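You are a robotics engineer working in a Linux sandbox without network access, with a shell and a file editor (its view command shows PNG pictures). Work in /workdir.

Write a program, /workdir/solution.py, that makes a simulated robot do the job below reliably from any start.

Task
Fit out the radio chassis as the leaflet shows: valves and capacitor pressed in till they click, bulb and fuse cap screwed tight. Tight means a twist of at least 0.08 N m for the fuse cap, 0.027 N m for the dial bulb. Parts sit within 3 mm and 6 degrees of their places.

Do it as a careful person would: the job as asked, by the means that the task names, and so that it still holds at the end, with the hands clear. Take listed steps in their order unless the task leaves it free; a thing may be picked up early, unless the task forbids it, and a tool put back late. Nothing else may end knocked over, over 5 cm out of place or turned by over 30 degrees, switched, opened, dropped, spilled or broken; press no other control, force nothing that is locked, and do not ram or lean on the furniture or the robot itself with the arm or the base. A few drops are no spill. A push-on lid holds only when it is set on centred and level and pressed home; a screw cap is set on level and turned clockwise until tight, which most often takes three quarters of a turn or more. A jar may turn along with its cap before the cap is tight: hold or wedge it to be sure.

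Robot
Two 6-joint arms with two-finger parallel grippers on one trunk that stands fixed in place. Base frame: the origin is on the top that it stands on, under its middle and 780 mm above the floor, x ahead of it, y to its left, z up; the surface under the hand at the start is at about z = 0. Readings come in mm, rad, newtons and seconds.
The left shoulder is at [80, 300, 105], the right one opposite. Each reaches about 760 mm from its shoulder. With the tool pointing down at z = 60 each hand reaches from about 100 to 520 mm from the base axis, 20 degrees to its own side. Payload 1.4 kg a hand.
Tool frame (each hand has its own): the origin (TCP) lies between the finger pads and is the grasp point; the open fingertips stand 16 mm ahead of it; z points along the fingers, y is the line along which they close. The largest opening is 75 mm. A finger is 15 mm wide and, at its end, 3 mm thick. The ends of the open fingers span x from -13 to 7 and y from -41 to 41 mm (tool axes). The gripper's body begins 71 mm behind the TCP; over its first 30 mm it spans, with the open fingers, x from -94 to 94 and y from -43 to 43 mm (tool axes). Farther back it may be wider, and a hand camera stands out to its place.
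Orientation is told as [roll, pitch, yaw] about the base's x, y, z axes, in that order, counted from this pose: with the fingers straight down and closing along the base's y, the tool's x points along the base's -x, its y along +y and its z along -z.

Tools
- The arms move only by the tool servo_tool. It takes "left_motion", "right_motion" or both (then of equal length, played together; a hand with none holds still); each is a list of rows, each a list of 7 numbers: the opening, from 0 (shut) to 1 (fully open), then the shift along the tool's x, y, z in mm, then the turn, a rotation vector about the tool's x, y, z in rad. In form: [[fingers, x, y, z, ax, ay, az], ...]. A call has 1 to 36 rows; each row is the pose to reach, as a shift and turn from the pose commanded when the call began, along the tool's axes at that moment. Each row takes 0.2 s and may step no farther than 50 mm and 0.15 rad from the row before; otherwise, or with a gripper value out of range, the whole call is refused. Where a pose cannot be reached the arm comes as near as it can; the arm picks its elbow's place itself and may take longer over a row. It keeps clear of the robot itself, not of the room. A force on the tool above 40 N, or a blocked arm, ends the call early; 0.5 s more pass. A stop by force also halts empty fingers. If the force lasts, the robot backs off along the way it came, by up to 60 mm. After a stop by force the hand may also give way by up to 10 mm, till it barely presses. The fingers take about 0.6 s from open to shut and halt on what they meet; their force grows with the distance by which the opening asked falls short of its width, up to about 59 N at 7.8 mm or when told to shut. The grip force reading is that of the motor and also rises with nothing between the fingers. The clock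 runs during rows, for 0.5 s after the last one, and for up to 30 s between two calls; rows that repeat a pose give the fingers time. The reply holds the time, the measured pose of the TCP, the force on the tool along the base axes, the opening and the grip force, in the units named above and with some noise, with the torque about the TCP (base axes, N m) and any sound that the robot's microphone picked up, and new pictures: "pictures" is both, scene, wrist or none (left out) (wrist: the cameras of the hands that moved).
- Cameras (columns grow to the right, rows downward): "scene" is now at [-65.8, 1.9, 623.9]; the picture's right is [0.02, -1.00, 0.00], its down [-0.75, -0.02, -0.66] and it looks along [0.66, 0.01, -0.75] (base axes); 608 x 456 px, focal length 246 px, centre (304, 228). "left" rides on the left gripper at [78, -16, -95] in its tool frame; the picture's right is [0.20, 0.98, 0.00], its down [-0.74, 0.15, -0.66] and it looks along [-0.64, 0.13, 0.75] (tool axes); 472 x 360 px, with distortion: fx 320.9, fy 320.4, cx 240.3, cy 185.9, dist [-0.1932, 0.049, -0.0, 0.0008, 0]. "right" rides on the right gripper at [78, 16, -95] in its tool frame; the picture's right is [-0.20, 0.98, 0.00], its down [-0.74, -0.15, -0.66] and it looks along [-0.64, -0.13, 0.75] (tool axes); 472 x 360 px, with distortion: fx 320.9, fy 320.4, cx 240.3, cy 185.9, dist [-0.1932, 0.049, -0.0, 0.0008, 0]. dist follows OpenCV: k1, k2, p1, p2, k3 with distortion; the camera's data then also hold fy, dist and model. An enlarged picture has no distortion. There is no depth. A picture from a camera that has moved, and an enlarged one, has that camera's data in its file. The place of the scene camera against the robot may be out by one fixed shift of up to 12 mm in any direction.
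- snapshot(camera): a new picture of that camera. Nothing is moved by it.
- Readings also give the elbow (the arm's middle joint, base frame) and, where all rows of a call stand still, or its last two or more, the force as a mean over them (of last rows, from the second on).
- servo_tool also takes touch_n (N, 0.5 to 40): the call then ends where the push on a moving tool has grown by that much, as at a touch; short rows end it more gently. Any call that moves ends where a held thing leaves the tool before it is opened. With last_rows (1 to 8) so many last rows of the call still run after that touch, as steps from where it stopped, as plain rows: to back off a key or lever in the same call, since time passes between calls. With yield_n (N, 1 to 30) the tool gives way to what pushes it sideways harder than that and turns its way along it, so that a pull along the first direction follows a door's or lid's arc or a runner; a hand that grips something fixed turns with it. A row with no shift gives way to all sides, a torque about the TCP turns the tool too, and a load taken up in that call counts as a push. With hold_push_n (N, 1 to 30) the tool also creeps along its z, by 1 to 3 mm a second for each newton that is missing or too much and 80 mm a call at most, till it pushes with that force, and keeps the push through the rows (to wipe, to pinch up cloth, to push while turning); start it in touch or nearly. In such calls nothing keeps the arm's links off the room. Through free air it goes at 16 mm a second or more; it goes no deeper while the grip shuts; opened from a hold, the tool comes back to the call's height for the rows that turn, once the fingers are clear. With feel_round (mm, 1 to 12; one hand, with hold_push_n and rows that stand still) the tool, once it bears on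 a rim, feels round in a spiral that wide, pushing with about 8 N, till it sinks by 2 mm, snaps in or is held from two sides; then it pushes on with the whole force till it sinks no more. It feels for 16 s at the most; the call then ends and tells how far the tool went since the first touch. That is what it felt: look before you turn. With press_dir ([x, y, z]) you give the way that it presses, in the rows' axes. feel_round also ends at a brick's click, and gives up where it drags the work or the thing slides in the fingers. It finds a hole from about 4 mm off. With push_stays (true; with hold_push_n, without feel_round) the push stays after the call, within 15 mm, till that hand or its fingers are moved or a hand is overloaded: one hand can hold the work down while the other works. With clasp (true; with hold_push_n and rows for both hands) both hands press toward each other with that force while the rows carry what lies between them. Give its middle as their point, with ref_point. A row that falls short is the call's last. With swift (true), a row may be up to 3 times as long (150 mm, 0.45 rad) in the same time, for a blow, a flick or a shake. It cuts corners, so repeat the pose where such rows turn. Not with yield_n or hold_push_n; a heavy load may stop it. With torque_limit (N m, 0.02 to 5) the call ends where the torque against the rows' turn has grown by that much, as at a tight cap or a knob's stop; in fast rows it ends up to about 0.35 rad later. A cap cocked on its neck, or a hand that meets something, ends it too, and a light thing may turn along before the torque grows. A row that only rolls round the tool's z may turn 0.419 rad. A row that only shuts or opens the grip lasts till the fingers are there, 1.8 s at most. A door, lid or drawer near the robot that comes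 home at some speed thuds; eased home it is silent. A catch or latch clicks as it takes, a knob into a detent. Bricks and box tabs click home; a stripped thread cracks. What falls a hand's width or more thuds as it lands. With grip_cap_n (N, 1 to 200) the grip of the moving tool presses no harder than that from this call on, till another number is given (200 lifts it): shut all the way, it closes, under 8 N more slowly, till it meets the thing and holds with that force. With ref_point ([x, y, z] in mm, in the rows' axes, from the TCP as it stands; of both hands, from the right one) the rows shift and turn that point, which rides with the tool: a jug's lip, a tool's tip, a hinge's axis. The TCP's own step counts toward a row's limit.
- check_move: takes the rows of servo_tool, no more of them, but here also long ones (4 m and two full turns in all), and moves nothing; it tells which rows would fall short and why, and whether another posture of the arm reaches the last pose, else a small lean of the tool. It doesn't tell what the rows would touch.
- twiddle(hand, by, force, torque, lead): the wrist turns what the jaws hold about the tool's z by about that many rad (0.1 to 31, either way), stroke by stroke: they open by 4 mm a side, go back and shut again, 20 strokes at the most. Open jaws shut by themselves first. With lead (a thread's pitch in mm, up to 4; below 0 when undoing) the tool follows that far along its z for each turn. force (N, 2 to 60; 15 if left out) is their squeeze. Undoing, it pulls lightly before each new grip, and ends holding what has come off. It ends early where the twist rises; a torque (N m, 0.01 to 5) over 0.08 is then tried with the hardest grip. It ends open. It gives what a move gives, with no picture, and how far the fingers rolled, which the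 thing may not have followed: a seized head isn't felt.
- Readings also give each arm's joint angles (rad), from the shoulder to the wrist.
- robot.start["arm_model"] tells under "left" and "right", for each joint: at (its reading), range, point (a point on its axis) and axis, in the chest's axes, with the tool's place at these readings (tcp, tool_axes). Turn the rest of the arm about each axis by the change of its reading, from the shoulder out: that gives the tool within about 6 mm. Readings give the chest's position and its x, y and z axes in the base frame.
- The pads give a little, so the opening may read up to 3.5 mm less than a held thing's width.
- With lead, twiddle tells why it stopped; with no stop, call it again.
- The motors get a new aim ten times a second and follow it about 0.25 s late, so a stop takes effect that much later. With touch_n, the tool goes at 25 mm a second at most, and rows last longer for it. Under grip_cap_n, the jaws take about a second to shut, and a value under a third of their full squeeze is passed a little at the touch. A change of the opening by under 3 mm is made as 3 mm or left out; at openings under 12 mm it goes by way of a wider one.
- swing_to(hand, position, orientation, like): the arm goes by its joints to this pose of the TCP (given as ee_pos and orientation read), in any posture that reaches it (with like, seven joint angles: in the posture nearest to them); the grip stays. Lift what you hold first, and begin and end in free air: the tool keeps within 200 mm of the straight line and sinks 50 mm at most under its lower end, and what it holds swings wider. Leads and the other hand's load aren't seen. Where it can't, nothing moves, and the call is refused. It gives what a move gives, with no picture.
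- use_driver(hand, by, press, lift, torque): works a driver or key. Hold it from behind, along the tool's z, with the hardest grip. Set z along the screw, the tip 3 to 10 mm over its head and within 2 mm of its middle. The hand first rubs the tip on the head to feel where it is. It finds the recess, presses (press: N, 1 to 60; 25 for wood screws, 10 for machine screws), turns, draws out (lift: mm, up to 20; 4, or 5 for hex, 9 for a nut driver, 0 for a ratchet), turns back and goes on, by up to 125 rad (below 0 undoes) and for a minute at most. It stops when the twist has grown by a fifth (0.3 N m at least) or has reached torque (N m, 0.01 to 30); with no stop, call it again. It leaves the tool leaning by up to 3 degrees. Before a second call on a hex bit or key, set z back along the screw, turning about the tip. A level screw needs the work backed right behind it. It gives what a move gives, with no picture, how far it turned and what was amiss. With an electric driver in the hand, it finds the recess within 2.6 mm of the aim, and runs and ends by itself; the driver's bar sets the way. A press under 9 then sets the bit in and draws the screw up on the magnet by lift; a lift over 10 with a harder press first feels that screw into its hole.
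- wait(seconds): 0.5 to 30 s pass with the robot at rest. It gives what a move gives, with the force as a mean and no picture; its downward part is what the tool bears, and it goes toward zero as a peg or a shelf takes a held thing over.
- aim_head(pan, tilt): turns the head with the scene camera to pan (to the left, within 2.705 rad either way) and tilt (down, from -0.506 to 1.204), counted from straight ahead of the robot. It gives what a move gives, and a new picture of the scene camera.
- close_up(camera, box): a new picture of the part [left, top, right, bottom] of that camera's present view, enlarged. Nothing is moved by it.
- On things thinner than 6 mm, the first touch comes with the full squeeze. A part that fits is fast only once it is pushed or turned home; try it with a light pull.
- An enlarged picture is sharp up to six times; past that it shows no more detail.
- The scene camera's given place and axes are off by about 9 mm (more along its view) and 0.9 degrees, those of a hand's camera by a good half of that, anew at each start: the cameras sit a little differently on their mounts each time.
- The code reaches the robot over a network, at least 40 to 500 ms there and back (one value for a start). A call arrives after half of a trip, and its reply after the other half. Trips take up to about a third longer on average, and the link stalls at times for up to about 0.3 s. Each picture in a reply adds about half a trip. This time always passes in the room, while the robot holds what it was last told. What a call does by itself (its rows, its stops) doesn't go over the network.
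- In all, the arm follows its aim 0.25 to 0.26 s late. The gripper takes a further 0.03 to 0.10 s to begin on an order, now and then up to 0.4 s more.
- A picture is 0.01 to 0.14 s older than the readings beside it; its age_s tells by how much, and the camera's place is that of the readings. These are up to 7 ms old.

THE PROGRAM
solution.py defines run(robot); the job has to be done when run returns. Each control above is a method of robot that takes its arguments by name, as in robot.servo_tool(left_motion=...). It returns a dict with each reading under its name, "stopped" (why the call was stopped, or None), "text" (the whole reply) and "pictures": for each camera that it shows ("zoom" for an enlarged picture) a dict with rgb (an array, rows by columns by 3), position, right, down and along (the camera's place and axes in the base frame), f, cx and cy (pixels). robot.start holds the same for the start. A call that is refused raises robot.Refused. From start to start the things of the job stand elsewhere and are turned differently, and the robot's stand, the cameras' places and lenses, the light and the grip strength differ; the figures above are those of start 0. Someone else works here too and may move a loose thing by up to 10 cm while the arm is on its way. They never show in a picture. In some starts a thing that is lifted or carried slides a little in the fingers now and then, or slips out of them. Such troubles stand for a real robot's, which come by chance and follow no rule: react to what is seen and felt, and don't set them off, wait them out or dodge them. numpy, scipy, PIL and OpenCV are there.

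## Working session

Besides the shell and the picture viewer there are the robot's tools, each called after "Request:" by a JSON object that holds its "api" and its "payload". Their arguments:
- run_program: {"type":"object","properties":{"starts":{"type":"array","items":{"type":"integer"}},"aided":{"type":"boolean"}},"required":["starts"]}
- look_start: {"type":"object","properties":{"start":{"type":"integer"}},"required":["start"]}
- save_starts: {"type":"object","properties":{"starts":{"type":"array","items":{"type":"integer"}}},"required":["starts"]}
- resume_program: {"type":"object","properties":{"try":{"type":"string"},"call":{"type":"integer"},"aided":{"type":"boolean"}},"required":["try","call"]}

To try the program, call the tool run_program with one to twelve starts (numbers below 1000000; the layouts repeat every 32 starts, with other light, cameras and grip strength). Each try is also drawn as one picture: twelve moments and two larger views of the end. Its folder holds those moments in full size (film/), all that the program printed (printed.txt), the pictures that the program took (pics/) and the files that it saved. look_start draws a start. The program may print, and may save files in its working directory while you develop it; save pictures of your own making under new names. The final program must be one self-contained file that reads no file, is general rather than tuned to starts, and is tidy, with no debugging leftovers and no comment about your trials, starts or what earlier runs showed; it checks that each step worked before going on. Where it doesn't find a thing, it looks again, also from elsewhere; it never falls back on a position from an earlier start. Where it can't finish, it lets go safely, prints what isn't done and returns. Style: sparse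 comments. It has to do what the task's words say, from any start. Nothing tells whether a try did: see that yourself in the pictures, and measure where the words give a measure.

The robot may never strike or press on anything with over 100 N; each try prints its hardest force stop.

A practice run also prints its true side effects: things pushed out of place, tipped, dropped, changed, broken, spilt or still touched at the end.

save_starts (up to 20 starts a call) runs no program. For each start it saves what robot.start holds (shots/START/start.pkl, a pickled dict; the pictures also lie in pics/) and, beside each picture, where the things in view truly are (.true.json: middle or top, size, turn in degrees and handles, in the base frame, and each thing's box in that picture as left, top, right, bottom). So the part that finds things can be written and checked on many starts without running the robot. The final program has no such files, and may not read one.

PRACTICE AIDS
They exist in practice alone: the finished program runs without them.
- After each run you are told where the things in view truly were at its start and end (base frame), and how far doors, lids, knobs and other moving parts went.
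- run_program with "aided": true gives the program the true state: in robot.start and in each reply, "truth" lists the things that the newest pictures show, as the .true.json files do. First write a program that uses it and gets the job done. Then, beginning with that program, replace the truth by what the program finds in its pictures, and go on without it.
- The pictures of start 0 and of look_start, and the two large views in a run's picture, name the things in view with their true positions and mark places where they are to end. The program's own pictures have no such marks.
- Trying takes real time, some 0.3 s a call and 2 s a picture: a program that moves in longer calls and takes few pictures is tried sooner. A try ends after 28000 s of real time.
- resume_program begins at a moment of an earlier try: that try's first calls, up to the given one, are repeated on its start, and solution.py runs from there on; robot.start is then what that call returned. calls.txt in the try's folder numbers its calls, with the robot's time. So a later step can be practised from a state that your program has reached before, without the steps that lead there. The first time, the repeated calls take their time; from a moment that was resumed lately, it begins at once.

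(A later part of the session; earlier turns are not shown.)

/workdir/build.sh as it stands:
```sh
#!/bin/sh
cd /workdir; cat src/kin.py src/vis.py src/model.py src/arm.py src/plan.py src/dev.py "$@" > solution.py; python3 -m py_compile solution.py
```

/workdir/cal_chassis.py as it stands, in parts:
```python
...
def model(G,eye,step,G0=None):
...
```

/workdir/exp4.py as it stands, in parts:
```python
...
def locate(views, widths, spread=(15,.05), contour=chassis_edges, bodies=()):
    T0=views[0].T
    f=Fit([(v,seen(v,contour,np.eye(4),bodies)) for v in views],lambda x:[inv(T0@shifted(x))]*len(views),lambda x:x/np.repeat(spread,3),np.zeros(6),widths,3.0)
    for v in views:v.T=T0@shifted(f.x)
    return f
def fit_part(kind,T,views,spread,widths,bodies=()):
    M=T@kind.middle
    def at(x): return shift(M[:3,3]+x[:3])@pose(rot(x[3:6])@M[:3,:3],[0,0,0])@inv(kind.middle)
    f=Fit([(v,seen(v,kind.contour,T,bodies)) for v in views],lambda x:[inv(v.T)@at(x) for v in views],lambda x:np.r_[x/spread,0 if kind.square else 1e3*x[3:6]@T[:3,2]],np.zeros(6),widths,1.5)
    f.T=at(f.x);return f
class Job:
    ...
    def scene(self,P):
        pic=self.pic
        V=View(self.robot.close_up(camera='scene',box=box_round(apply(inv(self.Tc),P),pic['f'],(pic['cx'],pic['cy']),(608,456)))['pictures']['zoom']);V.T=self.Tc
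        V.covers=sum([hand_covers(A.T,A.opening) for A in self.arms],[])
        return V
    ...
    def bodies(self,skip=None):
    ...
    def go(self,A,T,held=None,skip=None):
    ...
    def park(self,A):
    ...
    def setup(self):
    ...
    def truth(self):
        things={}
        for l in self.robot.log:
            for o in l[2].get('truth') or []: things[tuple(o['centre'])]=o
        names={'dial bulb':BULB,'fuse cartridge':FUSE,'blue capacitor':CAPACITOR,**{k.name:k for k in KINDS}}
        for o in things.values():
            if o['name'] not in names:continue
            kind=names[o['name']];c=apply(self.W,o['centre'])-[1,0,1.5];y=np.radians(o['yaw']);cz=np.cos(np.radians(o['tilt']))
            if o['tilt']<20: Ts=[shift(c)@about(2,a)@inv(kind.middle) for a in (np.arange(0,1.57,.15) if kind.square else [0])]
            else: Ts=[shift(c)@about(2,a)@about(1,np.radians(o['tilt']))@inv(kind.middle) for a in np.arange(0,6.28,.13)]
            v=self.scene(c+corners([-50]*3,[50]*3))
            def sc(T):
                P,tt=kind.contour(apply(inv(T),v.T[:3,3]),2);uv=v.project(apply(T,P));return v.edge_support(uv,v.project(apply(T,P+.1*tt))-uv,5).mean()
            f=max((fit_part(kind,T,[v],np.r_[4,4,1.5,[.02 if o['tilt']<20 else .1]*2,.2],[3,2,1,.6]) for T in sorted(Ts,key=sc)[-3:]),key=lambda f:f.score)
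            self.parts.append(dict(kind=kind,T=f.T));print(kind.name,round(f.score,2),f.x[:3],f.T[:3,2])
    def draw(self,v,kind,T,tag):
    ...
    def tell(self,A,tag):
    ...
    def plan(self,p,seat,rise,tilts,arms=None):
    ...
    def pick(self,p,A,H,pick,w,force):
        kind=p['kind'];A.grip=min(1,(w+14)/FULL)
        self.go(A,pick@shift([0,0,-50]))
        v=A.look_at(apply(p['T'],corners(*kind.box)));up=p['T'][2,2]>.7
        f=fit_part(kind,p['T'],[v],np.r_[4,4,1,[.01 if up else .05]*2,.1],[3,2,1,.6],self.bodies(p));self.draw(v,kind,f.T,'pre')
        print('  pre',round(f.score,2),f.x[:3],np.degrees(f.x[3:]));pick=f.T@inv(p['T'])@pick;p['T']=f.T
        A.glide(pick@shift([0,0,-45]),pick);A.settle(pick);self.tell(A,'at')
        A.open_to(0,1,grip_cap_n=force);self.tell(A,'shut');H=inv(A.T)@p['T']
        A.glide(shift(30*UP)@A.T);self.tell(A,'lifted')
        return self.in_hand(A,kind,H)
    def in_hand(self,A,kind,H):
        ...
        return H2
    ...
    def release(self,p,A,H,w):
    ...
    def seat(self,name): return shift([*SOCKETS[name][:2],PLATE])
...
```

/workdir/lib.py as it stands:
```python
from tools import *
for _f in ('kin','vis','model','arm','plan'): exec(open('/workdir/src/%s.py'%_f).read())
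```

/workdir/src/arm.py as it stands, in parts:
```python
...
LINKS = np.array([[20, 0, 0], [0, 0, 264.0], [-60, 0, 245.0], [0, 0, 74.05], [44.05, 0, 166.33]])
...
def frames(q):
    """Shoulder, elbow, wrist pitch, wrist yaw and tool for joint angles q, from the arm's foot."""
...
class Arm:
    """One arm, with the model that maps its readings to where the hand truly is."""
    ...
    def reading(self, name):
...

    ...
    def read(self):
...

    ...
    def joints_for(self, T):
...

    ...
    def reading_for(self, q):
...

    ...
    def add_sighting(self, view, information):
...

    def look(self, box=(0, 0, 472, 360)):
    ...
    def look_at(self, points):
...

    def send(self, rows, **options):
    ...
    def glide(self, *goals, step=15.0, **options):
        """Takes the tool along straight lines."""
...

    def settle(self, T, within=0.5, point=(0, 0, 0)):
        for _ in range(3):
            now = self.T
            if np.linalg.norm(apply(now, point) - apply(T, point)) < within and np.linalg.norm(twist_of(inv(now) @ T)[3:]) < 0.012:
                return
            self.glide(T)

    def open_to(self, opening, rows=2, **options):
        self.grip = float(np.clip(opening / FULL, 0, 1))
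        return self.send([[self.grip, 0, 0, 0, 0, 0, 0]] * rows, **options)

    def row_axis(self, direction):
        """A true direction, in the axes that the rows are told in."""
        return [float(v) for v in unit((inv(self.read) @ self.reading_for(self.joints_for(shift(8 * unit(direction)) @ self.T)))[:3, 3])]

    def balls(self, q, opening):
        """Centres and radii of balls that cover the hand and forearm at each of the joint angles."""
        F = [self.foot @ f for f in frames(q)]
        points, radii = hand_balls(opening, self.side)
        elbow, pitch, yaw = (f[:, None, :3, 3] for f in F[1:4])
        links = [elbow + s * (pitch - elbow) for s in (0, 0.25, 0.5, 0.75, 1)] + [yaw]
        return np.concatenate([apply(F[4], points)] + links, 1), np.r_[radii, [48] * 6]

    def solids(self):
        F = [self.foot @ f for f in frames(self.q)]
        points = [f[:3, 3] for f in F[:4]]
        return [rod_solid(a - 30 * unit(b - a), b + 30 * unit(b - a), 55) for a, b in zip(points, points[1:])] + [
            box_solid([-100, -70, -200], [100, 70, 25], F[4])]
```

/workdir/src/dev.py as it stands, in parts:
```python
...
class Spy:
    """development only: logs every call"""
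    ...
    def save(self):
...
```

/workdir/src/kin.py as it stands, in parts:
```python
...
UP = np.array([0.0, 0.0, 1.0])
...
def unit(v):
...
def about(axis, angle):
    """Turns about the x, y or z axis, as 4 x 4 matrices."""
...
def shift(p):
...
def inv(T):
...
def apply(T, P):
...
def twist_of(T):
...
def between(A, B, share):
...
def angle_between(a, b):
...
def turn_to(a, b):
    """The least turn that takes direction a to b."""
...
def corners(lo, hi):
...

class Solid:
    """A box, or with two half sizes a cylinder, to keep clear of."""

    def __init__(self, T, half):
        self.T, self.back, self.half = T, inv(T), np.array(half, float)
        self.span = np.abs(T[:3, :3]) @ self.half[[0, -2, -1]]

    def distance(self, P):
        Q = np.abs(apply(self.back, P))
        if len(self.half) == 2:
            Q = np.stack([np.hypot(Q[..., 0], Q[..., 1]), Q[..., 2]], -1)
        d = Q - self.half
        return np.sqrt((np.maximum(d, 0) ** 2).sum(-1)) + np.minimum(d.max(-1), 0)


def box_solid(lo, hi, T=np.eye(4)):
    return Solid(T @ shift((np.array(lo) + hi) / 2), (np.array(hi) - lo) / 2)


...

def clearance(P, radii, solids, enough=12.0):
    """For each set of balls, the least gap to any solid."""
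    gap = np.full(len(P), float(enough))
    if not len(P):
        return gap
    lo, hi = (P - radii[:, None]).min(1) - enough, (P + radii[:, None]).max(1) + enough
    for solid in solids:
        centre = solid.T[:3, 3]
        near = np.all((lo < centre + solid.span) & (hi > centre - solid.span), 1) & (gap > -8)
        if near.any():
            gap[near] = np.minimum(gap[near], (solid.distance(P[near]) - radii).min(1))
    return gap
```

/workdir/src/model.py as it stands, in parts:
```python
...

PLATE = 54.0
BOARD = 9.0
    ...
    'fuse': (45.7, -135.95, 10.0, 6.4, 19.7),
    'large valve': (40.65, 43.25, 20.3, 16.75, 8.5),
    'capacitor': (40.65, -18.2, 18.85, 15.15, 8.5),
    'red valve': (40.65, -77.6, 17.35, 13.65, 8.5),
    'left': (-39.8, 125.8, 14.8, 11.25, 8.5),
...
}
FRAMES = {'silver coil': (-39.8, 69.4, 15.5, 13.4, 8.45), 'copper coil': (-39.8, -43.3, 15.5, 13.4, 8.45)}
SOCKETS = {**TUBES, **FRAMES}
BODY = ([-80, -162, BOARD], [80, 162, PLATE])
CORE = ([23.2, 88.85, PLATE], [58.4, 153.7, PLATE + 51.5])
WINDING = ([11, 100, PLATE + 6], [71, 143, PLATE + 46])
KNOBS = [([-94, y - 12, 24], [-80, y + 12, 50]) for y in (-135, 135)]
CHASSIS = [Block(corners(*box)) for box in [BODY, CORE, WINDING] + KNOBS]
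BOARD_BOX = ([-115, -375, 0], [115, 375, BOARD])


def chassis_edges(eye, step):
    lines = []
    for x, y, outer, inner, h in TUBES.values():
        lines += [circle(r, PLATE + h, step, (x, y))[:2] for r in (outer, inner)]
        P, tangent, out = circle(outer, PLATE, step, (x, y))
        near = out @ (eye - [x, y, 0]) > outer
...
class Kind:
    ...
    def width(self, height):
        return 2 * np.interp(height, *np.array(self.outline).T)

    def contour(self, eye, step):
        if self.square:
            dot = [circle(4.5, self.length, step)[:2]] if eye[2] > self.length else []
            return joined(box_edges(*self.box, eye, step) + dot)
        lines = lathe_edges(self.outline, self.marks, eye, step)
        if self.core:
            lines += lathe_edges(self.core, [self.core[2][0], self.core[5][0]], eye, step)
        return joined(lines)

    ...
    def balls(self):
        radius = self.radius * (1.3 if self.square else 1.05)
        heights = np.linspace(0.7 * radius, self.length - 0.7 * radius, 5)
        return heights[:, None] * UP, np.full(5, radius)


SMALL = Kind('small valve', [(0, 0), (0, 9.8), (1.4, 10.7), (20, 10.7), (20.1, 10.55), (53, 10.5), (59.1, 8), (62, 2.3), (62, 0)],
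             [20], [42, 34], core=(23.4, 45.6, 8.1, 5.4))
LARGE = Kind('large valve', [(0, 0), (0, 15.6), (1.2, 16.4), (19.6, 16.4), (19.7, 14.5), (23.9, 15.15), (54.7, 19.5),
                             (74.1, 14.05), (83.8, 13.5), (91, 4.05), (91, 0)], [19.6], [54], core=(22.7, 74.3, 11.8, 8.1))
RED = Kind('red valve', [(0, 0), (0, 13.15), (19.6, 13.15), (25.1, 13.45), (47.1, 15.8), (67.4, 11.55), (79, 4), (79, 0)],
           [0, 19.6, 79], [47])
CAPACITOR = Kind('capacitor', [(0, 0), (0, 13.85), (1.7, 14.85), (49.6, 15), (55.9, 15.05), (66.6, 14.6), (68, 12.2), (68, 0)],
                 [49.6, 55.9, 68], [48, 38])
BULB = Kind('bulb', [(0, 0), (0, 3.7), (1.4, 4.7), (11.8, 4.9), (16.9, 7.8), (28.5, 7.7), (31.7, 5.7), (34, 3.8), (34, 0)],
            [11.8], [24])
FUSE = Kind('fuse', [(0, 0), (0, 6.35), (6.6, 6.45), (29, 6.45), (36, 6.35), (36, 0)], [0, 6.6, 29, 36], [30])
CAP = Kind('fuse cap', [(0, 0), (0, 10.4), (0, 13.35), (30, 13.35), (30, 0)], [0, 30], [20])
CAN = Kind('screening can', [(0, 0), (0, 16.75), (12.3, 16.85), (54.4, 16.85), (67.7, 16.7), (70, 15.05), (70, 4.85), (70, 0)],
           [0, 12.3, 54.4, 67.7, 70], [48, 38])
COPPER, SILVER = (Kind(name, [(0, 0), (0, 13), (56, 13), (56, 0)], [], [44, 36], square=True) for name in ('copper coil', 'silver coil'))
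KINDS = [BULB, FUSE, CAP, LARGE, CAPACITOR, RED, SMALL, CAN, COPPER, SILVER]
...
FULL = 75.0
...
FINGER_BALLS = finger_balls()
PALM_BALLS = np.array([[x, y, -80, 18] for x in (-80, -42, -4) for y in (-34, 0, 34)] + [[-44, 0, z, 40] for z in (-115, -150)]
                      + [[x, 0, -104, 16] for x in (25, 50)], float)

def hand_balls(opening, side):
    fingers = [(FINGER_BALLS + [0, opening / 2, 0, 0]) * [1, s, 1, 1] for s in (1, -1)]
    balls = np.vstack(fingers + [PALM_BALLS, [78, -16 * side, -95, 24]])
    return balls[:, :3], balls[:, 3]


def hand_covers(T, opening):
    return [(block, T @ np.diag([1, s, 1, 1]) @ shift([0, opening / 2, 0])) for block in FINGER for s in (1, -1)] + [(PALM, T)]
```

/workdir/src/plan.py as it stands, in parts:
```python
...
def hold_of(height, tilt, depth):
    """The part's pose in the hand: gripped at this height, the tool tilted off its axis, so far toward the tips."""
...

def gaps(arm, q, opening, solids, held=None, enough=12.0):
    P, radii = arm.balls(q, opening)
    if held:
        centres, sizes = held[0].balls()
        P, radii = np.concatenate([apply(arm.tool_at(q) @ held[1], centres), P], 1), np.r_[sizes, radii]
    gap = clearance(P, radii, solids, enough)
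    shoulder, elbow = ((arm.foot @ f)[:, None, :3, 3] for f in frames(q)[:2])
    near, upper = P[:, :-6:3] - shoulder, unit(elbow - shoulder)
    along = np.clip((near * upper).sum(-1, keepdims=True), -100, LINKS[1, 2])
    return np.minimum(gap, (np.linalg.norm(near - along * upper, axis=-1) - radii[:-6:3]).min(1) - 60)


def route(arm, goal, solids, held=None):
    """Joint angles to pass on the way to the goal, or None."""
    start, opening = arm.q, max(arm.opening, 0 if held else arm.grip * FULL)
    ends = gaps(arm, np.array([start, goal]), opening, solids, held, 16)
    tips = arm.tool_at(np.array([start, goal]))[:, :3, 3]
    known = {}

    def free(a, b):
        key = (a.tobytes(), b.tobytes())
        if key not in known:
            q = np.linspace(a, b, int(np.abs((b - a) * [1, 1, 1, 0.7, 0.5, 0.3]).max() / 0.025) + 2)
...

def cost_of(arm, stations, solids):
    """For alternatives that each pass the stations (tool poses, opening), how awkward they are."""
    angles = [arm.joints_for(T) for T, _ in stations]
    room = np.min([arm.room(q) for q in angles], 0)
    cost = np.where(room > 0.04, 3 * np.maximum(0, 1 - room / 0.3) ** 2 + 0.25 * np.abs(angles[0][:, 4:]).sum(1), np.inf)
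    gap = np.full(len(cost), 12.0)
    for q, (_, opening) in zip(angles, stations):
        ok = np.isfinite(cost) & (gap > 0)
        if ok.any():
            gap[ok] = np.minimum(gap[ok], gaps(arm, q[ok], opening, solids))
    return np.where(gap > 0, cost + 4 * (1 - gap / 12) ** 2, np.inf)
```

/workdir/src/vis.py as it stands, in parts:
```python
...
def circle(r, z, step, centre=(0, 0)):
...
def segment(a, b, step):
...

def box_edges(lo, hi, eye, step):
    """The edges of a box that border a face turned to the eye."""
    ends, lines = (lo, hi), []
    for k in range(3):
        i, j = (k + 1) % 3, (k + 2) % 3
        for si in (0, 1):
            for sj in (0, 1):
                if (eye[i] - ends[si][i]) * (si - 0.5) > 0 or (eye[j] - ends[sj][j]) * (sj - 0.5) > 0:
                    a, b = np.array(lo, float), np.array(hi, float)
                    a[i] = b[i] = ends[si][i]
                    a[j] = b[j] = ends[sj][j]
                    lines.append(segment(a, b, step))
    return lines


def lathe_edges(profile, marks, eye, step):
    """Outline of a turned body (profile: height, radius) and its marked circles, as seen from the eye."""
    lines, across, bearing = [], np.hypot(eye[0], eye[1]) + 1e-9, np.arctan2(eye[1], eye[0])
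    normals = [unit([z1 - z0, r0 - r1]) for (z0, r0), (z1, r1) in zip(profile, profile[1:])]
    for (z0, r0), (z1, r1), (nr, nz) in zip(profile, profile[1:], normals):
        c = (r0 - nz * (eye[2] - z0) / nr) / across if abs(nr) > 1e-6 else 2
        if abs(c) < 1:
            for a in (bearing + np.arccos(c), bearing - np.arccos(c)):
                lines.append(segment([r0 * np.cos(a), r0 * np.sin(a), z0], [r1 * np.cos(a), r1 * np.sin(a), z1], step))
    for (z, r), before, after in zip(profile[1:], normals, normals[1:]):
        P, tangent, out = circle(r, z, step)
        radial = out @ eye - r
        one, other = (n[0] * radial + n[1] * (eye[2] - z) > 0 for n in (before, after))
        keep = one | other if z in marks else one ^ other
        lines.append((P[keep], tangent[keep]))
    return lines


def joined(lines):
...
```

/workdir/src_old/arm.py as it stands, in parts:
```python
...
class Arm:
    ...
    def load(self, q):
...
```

View /workdir/tmp/a.png

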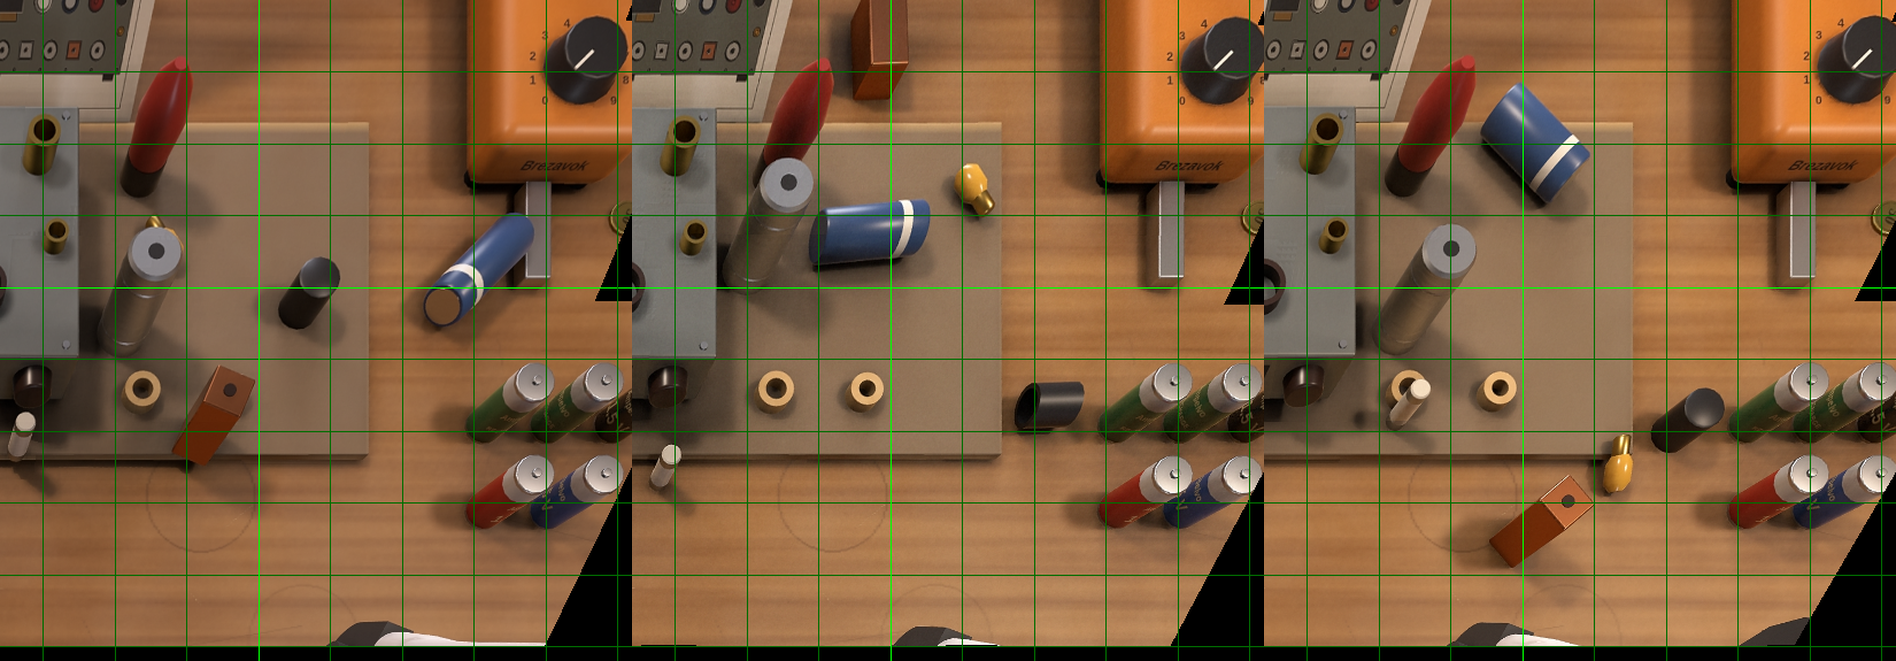

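```bash
cd /workdir && python3 - <<'E'
s=open('src/model.py').read()
s=s.replace("PLATE = 54.0","PLATE = 56.8").replace("KNOBS = [([-94, y - 12, 24], [-80, y + 12, 50])","KNOBS = [([-94, y - 12, 25], [-80, y + 12, 52])")
s=s.replace("""BOARD_BOX = ([-115, -375, 0], [115, 375, BOARD])
""","""BOARD_BOX = ([-115, -375, 0], [115, 375, BOARD])
HOLDERS = [(-75, -215, 12.5, 8), (-75, -277, 12, 8)]
FIXTURES = [box_solid(*box) for box in [BODY, CORE, WINDING] + KNOBS]
FIXTURES += [box_solid([0, -212, 0], [60, 212, 330], shift([117, 0, 0]) @ about(1, 0.63))]  # the leaflet
FIXTURES += [Solid(shift([x, y, BOARD]), [r, h]) for x, y, r, h in HOLDERS]
FIXTURES += [Solid(shift([x, y, PLATE]), [r] * (1 + (name in FRAMES)) + [h]) for name, (x, y, r, _, h) in SOCKETS.items()]
FLOORS = [box_solid(*BOARD_BOX), box_solid([-900, -900, -80], [900, 900, 0])]
""")
s=s.replace("""            dot = [circle(4.5, self.length, step)[:2]] if eye[2] > self.length else []
            return joined(box_edges(*self.box, eye, step) + dot)
""","""            dot = [circle(3.9, self.length + 0.5, step)[:2]] if eye[2] > self.length + 10 else []
            return joined(box_edges(*self.box, eye, step, 1.0, step >= 2) + dot)
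""")
open('src/model.py','w').write(s)
s=open('src/vis.py').read()
a=s.index('def box_edges');b=s.index('def lathe_edges')
s=s[:a]+'''def box_edges(lo, hi, eye, step, rounded=0.0, inner=True):
    """The outline of a box as seen from the eye, and the edges inside it."""
    ends, lines = np.array([np.add(lo, rounded), np.subtract(hi, rounded)], float), []
    for k in range(3):
        across = [(k + 1) % 3, (k + 2) % 3]
        for sides in ([0, 0], [0, 1], [1, 0], [1, 1]):
            a, b = ends.copy()
            a[across] = b[across] = ends[sides, across]
            out = np.zeros(3)
            out[across] = np.subtract(sides, 0.5)
            facing = ((eye - a) * out > 0).sum()
            if facing == 1:
                normal = np.cross(b - a, eye - a)
                out = normal * np.sign(normal @ out)
            if facing == 1 or (facing and inner):
                lines.append(segment(a + rounded * unit(out), b + rounded * unit(out), step))
    return lines


'''+s[b:]
open('src/vis.py','w').write(s)

s=open('src/kin.py').read()
a=s.index('class Solid');b=s.index('def box_solid');c=s.index('def clearance')
s=s[:a]+'''class Solid:
    """A box, or with two half sizes a cylinder, to keep clear of."""

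    def __init__(self, T, half):
        self.back, self.half = inv(T).astype(np.float32), np.array(half, np.float32)

    def distance(self, P):
        x, y, z = self.back[:3, :3] @ P.reshape(-1, 3).T + self.back[:3, 3:]
        sides = [np.sqrt(x * x + y * y)] if len(self.half) == 2 else [np.abs(x), np.abs(y)]
        d = np.array(sides + [np.abs(z)]) - self.half[:, None]
        return (np.sqrt((np.maximum(d, 0) ** 2).sum(0)) + np.minimum(d.max(0), 0)).reshape(P.shape[:-1])


'''+s[b:c]+'''def clearance(groups, solids, enough):
    """The least gap to any solid, for groups of balls (centres for each alternative, radii)."""
    gap = np.full(len(groups[0][0]), float(enough))
    for P, radii in groups:
        P = P.astype(np.float32)
        middle = P.mean(1)
        size = (np.linalg.norm(P[0] - middle[0], axis=1) + radii).max()
        for solid in solids:
            near = (solid.distance(middle) - size < gap) & (gap > -8)
            if near.any():
                gap[near] = np.minimum(gap[near], (solid.distance(P[near]) - radii).min(1))
    return gap

'''
open('src/kin.py','w').write(s)

s=open('src/model.py').read()
a=s.index('def hand_balls');b=s.index('def hand_covers')
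s=s[:a]+'''def hand_balls(opening, side):
    """Groups of balls (x, y, z, radius) that cover the hand."""
    fingers = np.vstack([(FINGER_BALLS + [0, opening / 2, 0, 0]) * [1, s, 1, 1] for s in (1, -1)])
    ends = fingers[:, 2] > -20
    return [fingers[ends], fingers[~ends], np.vstack([PALM_BALLS, [78, -16 * side, -95, 24]])]


'''+s[b:]
s=s.replace("        return heights[:, None] * UP, np.full(5, radius)","        return np.c_[heights[:, None] * UP, np.full(5, radius)]")
open('src/model.py','w').write(s)
s=open('src/arm.py').read()
a=s.index('    def balls');b=s.index('    def solids')
s=s[:a]+'''    def gaps(self, q, opening, solids, held=None, enough=12.0, floors=()):
        """At each of the joint angles, how near the hand, its load and the forearm come to anything."""
        F = [self.foot @ f for f in frames(q)]
        groups = [(apply(F[4], balls[:, :3]), balls[:, 3]) for balls in hand_balls(opening, self.side)]
        shoulder, elbow, pitch, yaw = (f[:, None, :3, 3] for f in F[:4])
        palm, upper = groups[2][0] - shoulder, unit(elbow - shoulder)
        along = np.clip((palm * upper).sum(-1, keepdims=True), -100, LINKS[1, 2])
        own = (np.linalg.norm(palm - along * upper, axis=-1) - groups[2][1]).min(1) - 55
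        groups.append((np.concatenate([elbow + s * (pitch - elbow) for s in (0, 0.25, 0.5, 0.75, 1)], 1), np.full(5, 48)))
        groups.append((yaw, np.full(1, 48)))
        if held:
            balls = held[0].balls()
            groups.append((apply(F[4] @ held[1], balls[:, :3]), balls[:, 3]))
        gap = np.minimum(clearance(groups, solids, enough), own)
        if floors:
            low = np.minimum(clearance(groups[:1], floors, 3) * enough / 3, clearance(groups[1:], floors, enough))
            gap = np.minimum(gap, low)
        return gap

'''+s[b:]
open('src/arm.py','w').write(s)

s=open('src/plan.py').read()
a=s.index('def gaps');b=s.index('def route');c=s.index('def cost_of')
s=s[:a]+s[b:c].replace("gaps(arm, ","arm.gaps(").replace("    start, opening =","    solids = solids + FLOORS\n    start, opening =")
s+='''def floor_at(x, y):
    on_board = (np.abs(x) < BOARD_BOX[1][0]) & (np.abs(y) < BOARD_BOX[1][1])
    return np.where((np.abs(x) < BODY[1][0]) & (np.abs(y) < BODY[1][1]), PLATE, np.where(on_board, BOARD, 0))


def cost_of(arm, stations, solids):
    """For alternatives that each pass the stations (tool poses, opening), how awkward they are."""
    angles = [arm.joints_for(T) for T, _ in stations]
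    room = np.min([arm.room(q) for q in angles], 0)
    cost = np.where(room > 0.04, 2 * np.maximum(0, 1 - room / 0.3) ** 2 + 0.25 * np.abs(angles[0][:, 4:]).sum(1), np.inf)
    gap = np.full(len(cost), 12.0)
    for q, (_, opening) in zip(angles, stations):
        ok = np.isfinite(cost) & (gap > 0)
        if ok.any():
            gap[ok] = np.minimum(gap[ok], arm.gaps(q[ok], opening, solids, floors=FLOORS))
    return np.where(gap > 0, cost + 5 * (1 - gap / 12) ** 2, np.inf)


class Move:
    """One carry: the arm takes the part with the tool at pick and brings it to goal with the tool at put."""

    def __init__(self, cost, arm, hold, pick, put, goal):
        self.cost, self.arm, self.pick, self.put, self.goal = cost, arm, pick, put, goal
        self.height, self.tilt, self.depth = hold


def reach_costs(arm, kind, places, holds, solids, rise=30, back=50):
    """For each place of the part and each hold, the cost and the tool pose of the best way round to stand."""
    upright = abs(places[0][2, 2]) > 0.8
    spins = about(2, np.arange(0, 6.28, np.pi / (2 if kind.square else 12 if upright else 18)))
    cost = np.full((len(places), len(holds), len(spins)), np.inf)
    tools = np.array(places)[:, None, None] @ spins @ inv(np.array([hold_of(*hold) for hold in holds]))[:, None]
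    for height in {hold[0] for hold in holds}:
        chosen = (tools[..., 2, 2] < -0.25) & np.array([hold[0] == height for hold in holds])[:, None]
        if not upright and not kind.square:
            chosen &= np.abs(tools[..., 2, 1]) < 0.6
        T, width = tools[chosen], kind.width(height)
        if len(T):
            cost[chosen] = 5 * np.abs(T[:, 2, 1]) + cost_of(arm, [(T, width + 9), (T @ shift([0, 0, -back / 2]), width + 9),
                                                                 (T @ shift([0, 0, -back]), width + 9), (shift(rise * UP) @ T, width)], solids)
    best = cost.argmin(2)
    return cost.min(2), np.take_along_axis(tools, best[..., None, None, None], 2)[:, :, 0]


def carries(arm, kind, start, goals, holds, solids, rise=30, extra=0.0):
    """The ways for one arm to carry the part from start to any of the goals, best first."""
    taking, picks = (a[0] for a in reach_costs(arm, kind, [start], holds, solids))
    taking = taking + extra
    usable = [k for k in np.argsort(taking)[:6] if np.isfinite(taking[k])]
    if not usable or not len(goals):
        return []
    leaving, puts = reach_costs(arm, kind, goals, [holds[k] for k in usable], solids, rise, 30)
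    total = leaving + taking[usable]
    found = [Move(total[g, k], arm, holds[usable[k]], picks[usable[k]], puts[g, k], goals[g])
             for g, k in enumerate(total.argmin(1)) if np.isfinite(total[g, k])]
    return sorted(found, key=lambda move: move.cost)
'''
open('src/plan.py','w').write(s)
E
cat > layouts.py <<'E'
from lib import *
NAMES={'dial bulb':BULB,'fuse cartridge':FUSE,'blue capacitor':CAPACITOR,**{k.name:k for k in KINDS}}
def layout(s,rng):
    th={}
    for f in glob.glob('shots/%d/pics/*.true.json'%s):
        j=json.load(open(f));j=j if isinstance(j,list) else j.get('things',j)
        for o in j: th[(o['name'],tuple(o['centre']))]=o
    cy=[o['centre'][1] for o in th.values() if o['name']=='radio chassis'][0];W=shift([-390,-cy,0])
    class R: start=pickle.load(open('shots/%d/start.pkl'%s,'rb'))
    arms=[Arm(R,'left'),Arm(R,'right')]
    for A in arms:A.stand=W
    parts=[]
    for o in th.values():
        if o['name'] not in NAMES:continue
        k=NAMES[o['name']];c=apply(W,o['centre']);y=np.radians(o['yaw']);t=np.radians(o['tilt'])
        if o['tilt']<20:T=shift(c)@about(2,y)@inv(k.middle)
        else:
            if abs(o['tilt']-90)>6: y=np.pi*(t<1.57)+rng.uniform(-.5,.5)-np.pi   # across the board's front edge
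            else: y=y+np.pi/2*rng.choice([-1,1])
            T=shift(c)@about(2,y)@about(1,t)@inv(k.middle)
        parts.append((k,T))
    return arms,parts,W
CLUTTER=[box_solid([-165,-620,0],[-75,-445,52]),box_solid([70,-556,0],[270,-440,85]),box_solid([0,-495,0],[70,-475,14])]
E
cat > t_plan.py <<'E'
from layouts import *
import time
rng=np.random.default_rng(0)
SEAT={BULB:'bulb',FUSE:'fuse',CAP:'fuse',LARGE:'large valve',CAPACITOR:'capacitor',RED:'red valve',COPPER:'copper coil',SILVER:'silver coil'}
for s in range(16):
    arms,parts,W=layout(s,rng);out=[];t0=time.time();placed=[];ys={SMALL:['left','middle','right'],CAN:['left','middle','right']}
    parts.sort(key=lambda p:KINDS.index(p[0]))
    for i,(k,T) in enumerate(parts):
        S=FIXTURES+CLUTTER+[Solid(W@shift([0,0,300]),[55,300])]+[a.solid(b) for a,b in parts[i+1:]+placed]
        name=SEAT.get(k) or ys[k].pop(0);seat=shift([*SOCKETS[name][:2],PLATE+.8+(10 if k is CAP else 0)])
        up=T[2,2]>.8;rise=75 if k is CAN else 35
        def tr(tilts,goals,depths):
            holds=[(h,np.radians(t),d) for h in k.grips for t in tilts for d in depths]
            return sorted(sum([carries(A,k,T,goals,holds,S,rise if goals[0] is seat else 30) for A in arms],[]),key=lambda m:m.cost)
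        m=tr([0,10,20,30,40] if up else [-65,-55,-48,55,62,70],[seat],[6] if up else [6,9,11])
        d='%s%s:%s'%(k.name[:5],'' if up else '_',('%s%d(%.0f)'%(m[0].arm.hand[0],np.degrees(m[0].tilt),m[0].cost) if m else '-'))
        if not up:
            holds=[(h,np.radians(t),d) for h in k.grips+[k.length/2] for t in range(-120,121,15) if abs(t)>50 for d in (6,9,11,13)]
            c=[reach_costs(A,k,[T],holds,S)[0].min() for A in arms];d+='/any %.0f'%min(c)
        out.append(d);placed.append((k,seat))
    print(s,'%.0fs'%(time.time()-t0),' '.join(out))
E
OMP_NUM_THREADS=1 python3 t_plan.py
```

```text
0 2s bulb_:-/any inf fuse:r40(6) fuse :r20(1) large:l20(0) capac_:-/any 1 red v:r20(0) small_:-/any 3 small_:-/any 0 small_:-/any 0 scree:l20(0) scree_:l70(1)/any 0 scree:r29(0) coppe:r20(1)
1 2s bulb_:-/any 4 fuse_:-/any 4 fuse :r40(0) large:l29(0) capac_:-/any 1 red v:r20(0) small_:r-65(9)/any 0 small_:-/any 0 small_:l70(1)/any 0 scree:l29(0) scree:l29(0) scree:r40(0) coppe:r20(0) silve:l20(0)
2 2s fuse:r40(5) fuse :r20(0) large:l29(0) capac_:-/any 0 red v_:-/any 1 small_:l70(1)/any 0 small_:-/any 7 small_:l-55(3)/any 0 scree:l29(0) scree_:l70(1)/any 0 scree:r20(0) silve:l20(0)
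3 2s bulb_:-/any 0 fuse:r20(4) fuse :r20(0) large:l20(0) capac_:-/any 0 red v_:r-48(9)/any 1 small_:l70(2)/any 0 small_:-/any 3 small_:-/any 0 scree:l20(0) scree:r29(0) coppe:r20(0) silve:l20(1)
4 3s fuse:r29(4) large_:-/any 3 capac_:-/any 0 red v:r20(0) small_:l-65(3)/any 0 small_:l70(0)/any 0 small_:l70(1)/any 0 scree:l29(0) scree:l29(0) scree:r20(0) coppe:r10(1) silve:l20(0)
5 2s bulb_:-/any inf fuse_:-/any 4 fuse :r20(0) large:l20(0) capac_:-/any 2 red v:r40(0) small_:r-55(3)/any 0 small_:-/any 0 small_:l-65(2)/any 0 scree:l20(0) scree:l20(0) scree:r20(0) coppe:r20(0) silve:l20(1)
6 2s bulb_:-/any 0 fuse:r20(4) fuse :r20(1) large:l20(0) capac_:-/any 3 red v_:-/any 1 small_:-/any 1 small_:l62(1)/any 1 small_:l70(0)/any 0 scree:l20(0) scree:l20(0) scree:r20(0) coppe:r20(0) silve_:-/any 0
7 2s bulb_:-/any 2 fuse:l40(4) fuse :r20(1) large:l20(0) capac_:-/any 0 red v_:r55(3)/any 2 small_:r-55(3)/any 0 small_:-/any 0 small_:l-55(2)/any 0 scree:l20(0) scree:r29(0) coppe:r10(3) silve_:-/any 0
8 2s fuse:r20(4) fuse :r20(0) large:l20(0) capac_:-/any 4 red v:r20(0) small_:l70(1)/any 0 small_:l-65(5)/any 0 small_:l-65(3)/any 0 scree:l20(0) scree:r40(0) scree:l40(0) coppe:r20(0) silve:l20(1)
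9 2s bulb_:-/any 0 fuse:r29(4) fuse _:r70(6)/any 0 large:l29(0) capac_:-/any 0 red v:r40(0) small_:-/any 0 small_:l70(6)/any 1 small_:-/any 3 scree:l40(0) scree:r40(0) scree:r40(0) coppe_:-/any inf silve:l20(0)
10 2s bulb_:-/any 0 fuse:r40(5) large:l29(0) capac_:-/any 0 red v_:-/any 1 small_:-/any 4 small_:-/any inf small_:-/any 0 scree:l29(0) scree:l29(0) scree:r20(0) coppe:r20(1) silve:l20(0)
11 2s bulb_:r70(6)/any 0 fuse:r29(4) fuse _:-/any 0 large:l29(0) capac_:-/any 0 red v:r20(0) small_:l70(1)/any 0 small_:-/any 7 small_:r-65(5)/any 0 scree:l40(0) scree_:-/any 0 scree:r20(0) silve:l20(1)
12 2s bulb_:-/any 0 fuse:r20(4) fuse :r20(1) large:l20(0) capac_:-/any 0 red v:r40(0) small_:l-55(2)/any 0 small_:l-55(1)/any 0 small_:-/any 0 scree:l40(0) scree:r29(0) coppe_:-/any 0
13 2s bulb_:l70(6)/any 0 fuse:r40(4) fuse :r29(1) large:l20(0) capac_:-/any 0 red v:r40(0) small_:l-65(6)/any 0 small_:-/any 0 scree:l40(0) scree:l20(0) scree:r20(0) coppe_:r70(1)/any 0 silve_:-/any 0
14 3s bulb_:r70(6)/any 0 fuse:r20(4) fuse :r20(1) large:l29(0) red v:r20(0) small_:r-65(4)/any 0 small_:l-65(1)/any 0 small_:l70(1)/any 0 scree:l29(0) scree:r20(0) scree:r20(0) coppe:r40(0) silve_:-/any 0
15 2s bulb_:-/any 1 fuse:r10(4) large:l29(0) capac_:-/any 0 red v:r20(0) small_:l70(1)/any 0 small_:-/any 0 small_:-/any 0 scree:l29(0) scree:l29(0) scree:r20(0) silve:l20(1)
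```

```bash
cd /workdir && python3 - <<'E'
s=open('src/plan.py').read()
a=s.index('class Move')
s=s[:a]+'''class Move:
    """One carry: the arm takes the part with the tool at pick and brings it to goal with the tool at put."""

    def __init__(self, cost, arm, hold, pick, put, goal):
        self.cost, self.arm, self.hold, self.pick, self.put, self.goal = cost, arm, hold, pick, put, goal


def grip_width(kind, hold):
    return kind.width(apply(inv(hold), [0, 0, 6])[2])


def reach_costs(arm, kind, places, holds, solids, rise=30, back=50, taking=True):
    """For each place of the part and each hold, the cost and the tool pose of the best way round to stand."""
    upright = abs(places[0][2, 2]) > 0.8
    spins = np.arange(0, 6.28, np.pi / (2 if kind.square else 12 if upright else 18))
    if kind.square and taking and not upright:
        spins = (spins[:, None] + [-0.3, -0.15, 0, 0.15, 0.3]).ravel()
    tools = np.array(places)[:, None, None] @ about(2, spins) @ inv(np.array(holds))[:, None]
    cost = np.full(tools.shape[:3], np.inf)
    widths = np.ceil([grip_width(kind, hold) for hold in holds])
    for width in set(widths):
        chosen = (tools[..., 2, 2] < -0.25) & (np.abs(tools[..., 2, 1]) < 0.6) & (widths == width)[:, None]
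        T, free = tools[chosen], width + (10 if taking else 7)
        if len(T):
            stations = [(T @ shift([0, 0, -share * back]), free) for share in (0, 0.5, 1)] + [(shift(rise * UP) @ T, width)]
            cost[chosen] = (12 if kind.square else 5) * np.abs(T[:, 2, 1]) + cost_of(arm, stations, solids)
    return cost.min(2), np.take_along_axis(tools, cost.argmin(2)[..., None, None, None], 2)[:, :, 0]


def carries(arm, kind, start, goals, holds, solids, rise=30):
    """The ways for one arm to carry the part from start to any of the goals, best first. holds: (hold, its cost)."""
    holds, dislike = (np.array(column) for column in zip(*holds))
    taking, picks = (a[0] for a in reach_costs(arm, kind, [start], holds, solids))
    taking = taking + dislike
    usable = [k for k in np.argsort(taking)[:6 if len(goals) > 4 else 40] if np.isfinite(taking[k])]
    if not usable or not len(goals):
        return []
    leaving, puts = reach_costs(arm, kind, goals, holds[usable], solids, rise, 30, False)
    total = leaving + taking[usable]
    return [Move(total[g, k], arm, holds[usable[k]], picks[usable[k]], puts[g, k], goals[g])
            for g, k in enumerate(total.argmin(1)) if np.isfinite(total[g, k])]


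def holds_for(kind, tilts, depths, liked, heights=None):
    return [(hold_of(h, np.radians(t), d), 0.04 * abs(abs(t) - liked) + 0.4 * i + 0.1 * (d - 6))
            for i, h in enumerate(heights or kind.grips) for t in tilts for d in depths]


def resting(kind, x, y, yaw, tilt):
    """The part's pose with its middle over this spot, just touching the floor."""
    T = about(2, yaw) @ about(1, tilt) @ inv(kind.middle)
    return shift([x, y, floor_at(x, y) - apply(T, kind.block.points)[:, 2].min()]) @ T
'''
open('src/plan.py','w').write(s)
s=open('src/model.py').read()
s=s.replace("""        return 2 * np.interp(height, *np.array(self.outline).T)""","""        return 2 * np.interp(height + np.arange(-8, 9), *np.array(self.outline).T).max()""")
open('src/model.py','w').write(s)
s=open('src/arm.py').read()
a=s.index('    def settle');b=s.index('    def open_to')
s=s[:a]+'''    def settle(self, T, within, point):
        """Homes in on T from above and always from one side, so that the joints' friction repeats itself."""
        q = self.joints_for(T)
        rise = self.joints_for(shift(3 * UP) @ T) - q
        wanted = self.reading_for(q)
        aside = inv(wanted) @ self.reading_for(q + rise + np.where(rise < 0, -1, 1) * [0.006, 0.003, 0.003, 0.008, 0.018, 0.018])
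        for attempt in range(5):
            error = inv(self.read) @ wanted
            miss = apply(self.T, point) - apply(T, point)
            if attempt and np.hypot(*miss[:2]) < within and abs(miss[2]) < 1 and np.linalg.norm(twist_of(error)[3:]) < 0.012:
                return
            self.send([[self.grip, *twist_of(between(error, error @ aside, share))] for share in (1, 1, 0.5, 0.15, 0)])

'''+s[b:]
s=s.replace("""    def row_axis""","""    def heard(self):
        return ' '.join(line for line in self.reply['text'].splitlines() if line.startswith('heard'))

    def push(self, force, rows, **options):
        return self.send([[self.grip, 0, 0, 0, 0, 0, 0]] * rows, hold_push_n=force, press_dir=self.row_axis(-UP), **options)

    def row_axis""")
open('src/arm.py','w').write(s)
E
cat > exp5.py <<'E'

exec(open('/workdir/exp4.py').read().split('def run(')[0])
CLUTTER=[box_solid([-165,-620,0],[-75,-445,52]),box_solid([70,-556,0],[270,-440,85]),box_solid([0,-495,0],[70,-475,14])]
STEPS=[(BULB,'bulb'),(FUSE,'fuse'),(CAP,'fuse'),(LARGE,'large valve'),(CAPACITOR,'capacitor'),(RED,'red valve'),(SMALL,'left'),(SMALL,'middle'),(SMALL,'right'),(CAN,'left'),(CAN,'middle'),(CAN,'right'),(COPPER,'copper coil'),(SILVER,'silver coil')]
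class Trouble(Exception):pass
class Job5(Job):
    def solids(self,arm,skip=None):
        return FIXTURES+CLUTTER+[Solid(arm.stand@shift([0,0,300]),[55,300])]+[s for A in self.arms if A is not arm for s in A.solids()]+[p['kind'].solid(p['T']) for p in self.parts if p is not skip]
    def spots(self,p,room,count):
        xy=[(x,y) for x in np.arange(-270,-139,32) for y in np.arange(-330,331,33)]+[(x,s*y) for x in (-70,-25,20,65) for y in (225,275,325) for s in (1,-1)]
        P=np.array([[x,y,floor_at(x,y)+10] for x,y in xy],np.float32)
        gap=np.min([s.distance(P) for s in self.solids(self.arms[0],p)],0)
        gap=np.minimum(gap,np.abs(FLOORS[0].distance(P*[1,1,0]+[0,0,-100])*0+np.maximum(np.abs(P[:,0])-115,np.abs(P[:,1])-375))+18)
        cost=np.linalg.norm(P-p['T'][:3,3],axis=1)/100+np.hypot(P[:,0]+170,P[:,1])/100-np.minimum(gap,110)/30
        return [xy[k] for k in np.argsort(cost) if gap[k]>room][:count]
    def best(self,p,T,goals,holds,rise=30):
        return sorted(sum([carries(A,p['kind'],T,goals,holds,self.solids(A,p),rise) for A in self.arms],[]),key=lambda m:m.cost)
    def stand_up(self,p,T,seat,rise):
        kind=p['kind'];holds=holds_for(kind,[-65,-55,-48,55,62,68],(6,9,11),55)
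        if kind is BULB: return self.best(p,T,[seat],holds,rise)
        spots=self.spots(p,40,24)
        if kind.length<40: spots=[(-55,-140),(-62,-14),(-62,41),(-62,-71),(-62,98)]
        return self.best(p,T,[resting(kind,x,y,a,0) for x,y in spots for a in ((0,.5,1) if kind.square else (0,))],holds)
    def next_move(self,p,seat,rise):
        kind,T=p['kind'],p['T']
        if T[2,2]>.8:
            m=self.best(p,T,[seat],holds_for(kind,[0,10,20,30,40],(6,) if kind.length>40 else (9,12),0 if kind is CAP else 18),rise)
            return m[0] if m else None
        m=self.stand_up(p,T,seat,rise)
        if m and m[0].cost<(11 if kind is BULB else 6):return m[0]
        holds=holds_for(kind,[t for t in range(-120,121,15) if abs(t)>50],(6,9,11,13),90,[kind.length/2]+kind.grips if kind in (SMALL,CAN,CAPACITOR,COPPER,SILVER,FUSE,CAP) else None)
        goals=[resting(kind,x,y,a,np.pi/2) for x,y in self.spots(p,kind.length/2+25,8) for a in np.arange(0,6.28,np.pi/4)]
        first=self.best(p,T,goals,holds);second=holds_for(kind,[55,62,68],(6,9,11),55)
        for f in first:
            c=[reach_costs(A,kind,[f.goal],[h for h,_ in second],self.solids(A,p))[0].min() for A in self.arms[:: 1 if f.arm.side>0 else -1][:1]];f.cost+=min(c)
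        first=sorted([f for f in first if np.isfinite(f.cost)],key=lambda f:f.cost)
        for f in first[:6]:
            n=self.stand_up(p,f.goal,seat,rise)
            if n and (not m or n[0].cost<m[0].cost-2):return f
        return m[0] if m else None
    def measure(self,A,kind,H,p,tag):
        v=A.look();z=A.look_at(apply(A.T@H,corners([-22,-22,-12],[22,22,kind.length])));T0=v.T
        f=locate([v,z],[2,1.5,1,.5],(3,.01),bodies=self.bodies(p)[5:]+[(kind.block,A.T@H)])
        tool=v.T@inv(A.lens)
        for w in (v,z):w.covers=hand_covers(tool,A.opening)
        g=fit_part(kind,tool@H,[z],np.r_[1.5,1.5,1.5,[.04]*3],[1.5,1,.5]);self.draw(z,kind,g.T,tag)
        H2=inv(tool)@g.T
        print('  %s chassis %.2f tool err'%(tag,f.score),tool[:3,3]-A.T[:3,3],'part %.2f'%g.score,'slid',H2[:3,3]-H[:3,3],'%.1f deg'%np.degrees(angle_between(H2[:3,2],H[:3,2])),'FOOT',g.T[:3,3]-self.aim[:3,3],g.T[:2,2],'F',A.reading('contact_force'))
        return tool,H2,v,f
    def insert(self,p,A,H,put,seat,rim):
        kind=p['kind'];self.aim=seat;top={CAN:64,CAP:37}.get(kind,rim)
        def goal(z):
            X=put@H;return shift(seat[:3,3]+z*UP)@turn_to(X[:3,2],UP)@shift(-X[:3,3])@put
        self.go(A,goal(top+(18 if top==rim else 8)),(kind,H),p)
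        tool,H,v,f=self.measure(A,kind,H,p,'high');A.add_sighting(v,f.information)
        A.glide(goal(top+3),goal(rim+3))
        for attempt in range(4):
            tool,H,v,f=self.measure(A,kind,H,p,'hover');fix=A.T@inv(tool)
            A.settle(fix@goal(rim+2),.25,H[:3,3]);print('   settled',(inv(fix)@A.T@H)[:3,3]-seat[:3,3],A.reply['time_s'])
            A.glide(shift(-7*UP)@A.T,step=2.5)
            tool,H,v,f=self.measure(A,kind,H,p,'down')
            if (tool@H)[2,3]<seat[2,3]+rim-2.5:break
            A.glide(shift(8*UP)@A.T)
        else: print('NOT IN')
        A.glide(shift((seat[2,3]-(tool@H)[2,3]-1+{CAP:11,BULB:2}.get(kind,0))*UP)@A.T,step=3)
        tool,H,v,f=self.measure(A,kind,H,p,'bottom')
        return H
    def screw(self,p,A,seat,torque,force):
        kind=p['kind']
        for k in range(3):
            A.reply=self.robot.twiddle(hand=A.hand,by=3.0,force=force,torque=torque,lead=2.0);self.tell(A,'twiddle');A.grip=A.opening/FULL
            v=A.look();z=A.look_at(apply(seat,corners([-22,-22,0],[22,22,45])));locate([v,z],[3,2,1.5,1,.5],(3,.01),bodies=self.bodies()[5:])
            g=max((fit_part(kind,shift(dz*UP)@p['T'],[z],np.r_[1,1,4,[.04]*3],[2,1.5,1,.5]) for dz in (-4,0)),key=lambda g:g.score);self.draw(z,kind,g.T,'tw');print('   part %.2f'%g.score,g.T[:3,3]-seat[:3,3],g.T[:2,2],[ (o['name'],o['centre'],o['yaw'],o.get('tilt')) for o in self.robot.log[-1][2].get('truth') or [] if o['name'].endswith(kind.name)]);p['T']=g.T
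    def do(self,p,name):
        kind=p['kind'];seat=shift([*SOCKETS[name][:2],PLATE+.7]);rim=SOCKETS[name][4]-.7
        if kind is CAP: goal=shift(12*UP)@seat
        else: goal=seat
        for hop in range(4):
            m=self.next_move(p,goal,75 if kind is CAN else 35)
            if m is None:print(kind.name,'NO PLAN');return
            A=m.arm;w=grip_width(kind,m.hold);tilt=np.degrees(np.arctan2(-m.hold[0,2],-m.hold[2,2]))
            print(kind.name,A.hand,'cost %.1f tilt %.0f'%(m.cost,tilt),'to',m.goal[:3,3],m.goal[:3,2])
            for B in self.arms:
                if B is not A and B.T[2,3]<280:self.park(B)
            H=self.pick(p,A,m.hold,m.pick,w,200)
            if m.goal is not goal:
                def at(z):
                    X=m.put@H@kind.middle;G=m.goal@kind.middle;return shift(G[:3,3]+z*UP)@turn_to(X[:3,2],G[:3,2])@shift(-X[:3,3])@m.put
                self.go(A,at(25),(kind,H),p);H=self.in_hand(A,kind,H);A.glide(at(4));A.glide(at(-1.5),step=2.5);self.tell(A,'down')
                self.release(p,A,H,w);p['T']=m.goal;continue
            H=self.insert(p,A,H,m.put,seat,rim)
            if kind in (LARGE,RED,CAPACITOR,SMALL):
                for F in (12,18,24,30):
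                    A.push(F,8);self.tell(A,'push %d'%F)
                    if A.heard():break
                A.push(1,8);self.tell(A,'relax');self.measure(A,kind,H,p,'seated')
            if kind is CAP and tilt<5:
                p['T']=A.T@H;self.screw(p,A,seat,.12,25);A.open_to(w+10);A.glide(A.T@shift([0,0,-35]))
            else:
                self.release(p,A,H,w)
                if kind in (CAP,BULB):
                    p['T']=shift([*seat[:2,3],p['T'][2,3]]);R=self.arms[1]
                    if A is not R:self.park(A)
                    Hs=[hold_of(kind.grips[0],0,9)];c,T=reach_costs(R,kind,[p['T']],Hs,self.solids(R,p),10,30);print('regrasp',c,R.joints_for(T[0,0]));T=T[0,0];R.grip=(w+12)/FULL;A=R
                    self.go(A,T@shift([0,0,-30]));v=A.look();f=locate([v],[2,1.5,1,.6],(3,.01),bodies=self.bodies()[5:]);A.add_sighting(v,f.information)
                    A.glide(T);A.glide(T);self.screw(p,A,seat,.05 if kind is BULB else .12,12 if kind is BULB else 25);A.open_to(w+10);A.glide(A.T@shift([0,0,-35]))
            self.park(A);p['done']=True
            v=self.scene(apply(seat,corners([-25,-25,0],[25,25,kind.length+10])));f=max((fit_part(kind,shift(dz*UP)@goal,[v],np.r_[.5,.5,5,.05,.05,.05],[2,1,.5],self.bodies(p)) for dz in (0,4)),key=lambda f:f.score);print('  END',round(f.score,2),f.T[:3,3]-seat[:3,3],f.T[:2,2]);self.draw(v,kind,f.T,'end');p['T']=f.T
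            return
def run(robot):
    np.set_printoptions(precision=2,suppress=True,linewidth=200)
    robot=Spy(robot);J=Job5(robot)
    try:
        J.setup();J.truth()
        for kind,name in STEPS:
            ps=[p for p in J.parts if p['kind'] is kind and 'done' not in p]
            if not ps or name in ('middle','right','large valve','red valve'):continue
            J.do(min(ps,key=lambda p:abs(p['T'][1,3]-200)),name)
    finally: robot.save()
E
sed -i "s/c=apply(self.W,o\['centre'\])-\[1,0,1.5\]/c=apply(self.W,o['centre'])-[1,0,0]/; s/A.glide(pick@shift(\[0,0,-45\]),pick);A.settle(pick);/A.glide(pick@shift([0,0,-45]),pick);A.glide(pick);/" exp4.py; ./build.sh exp5.py
```

```text
(no output)
```

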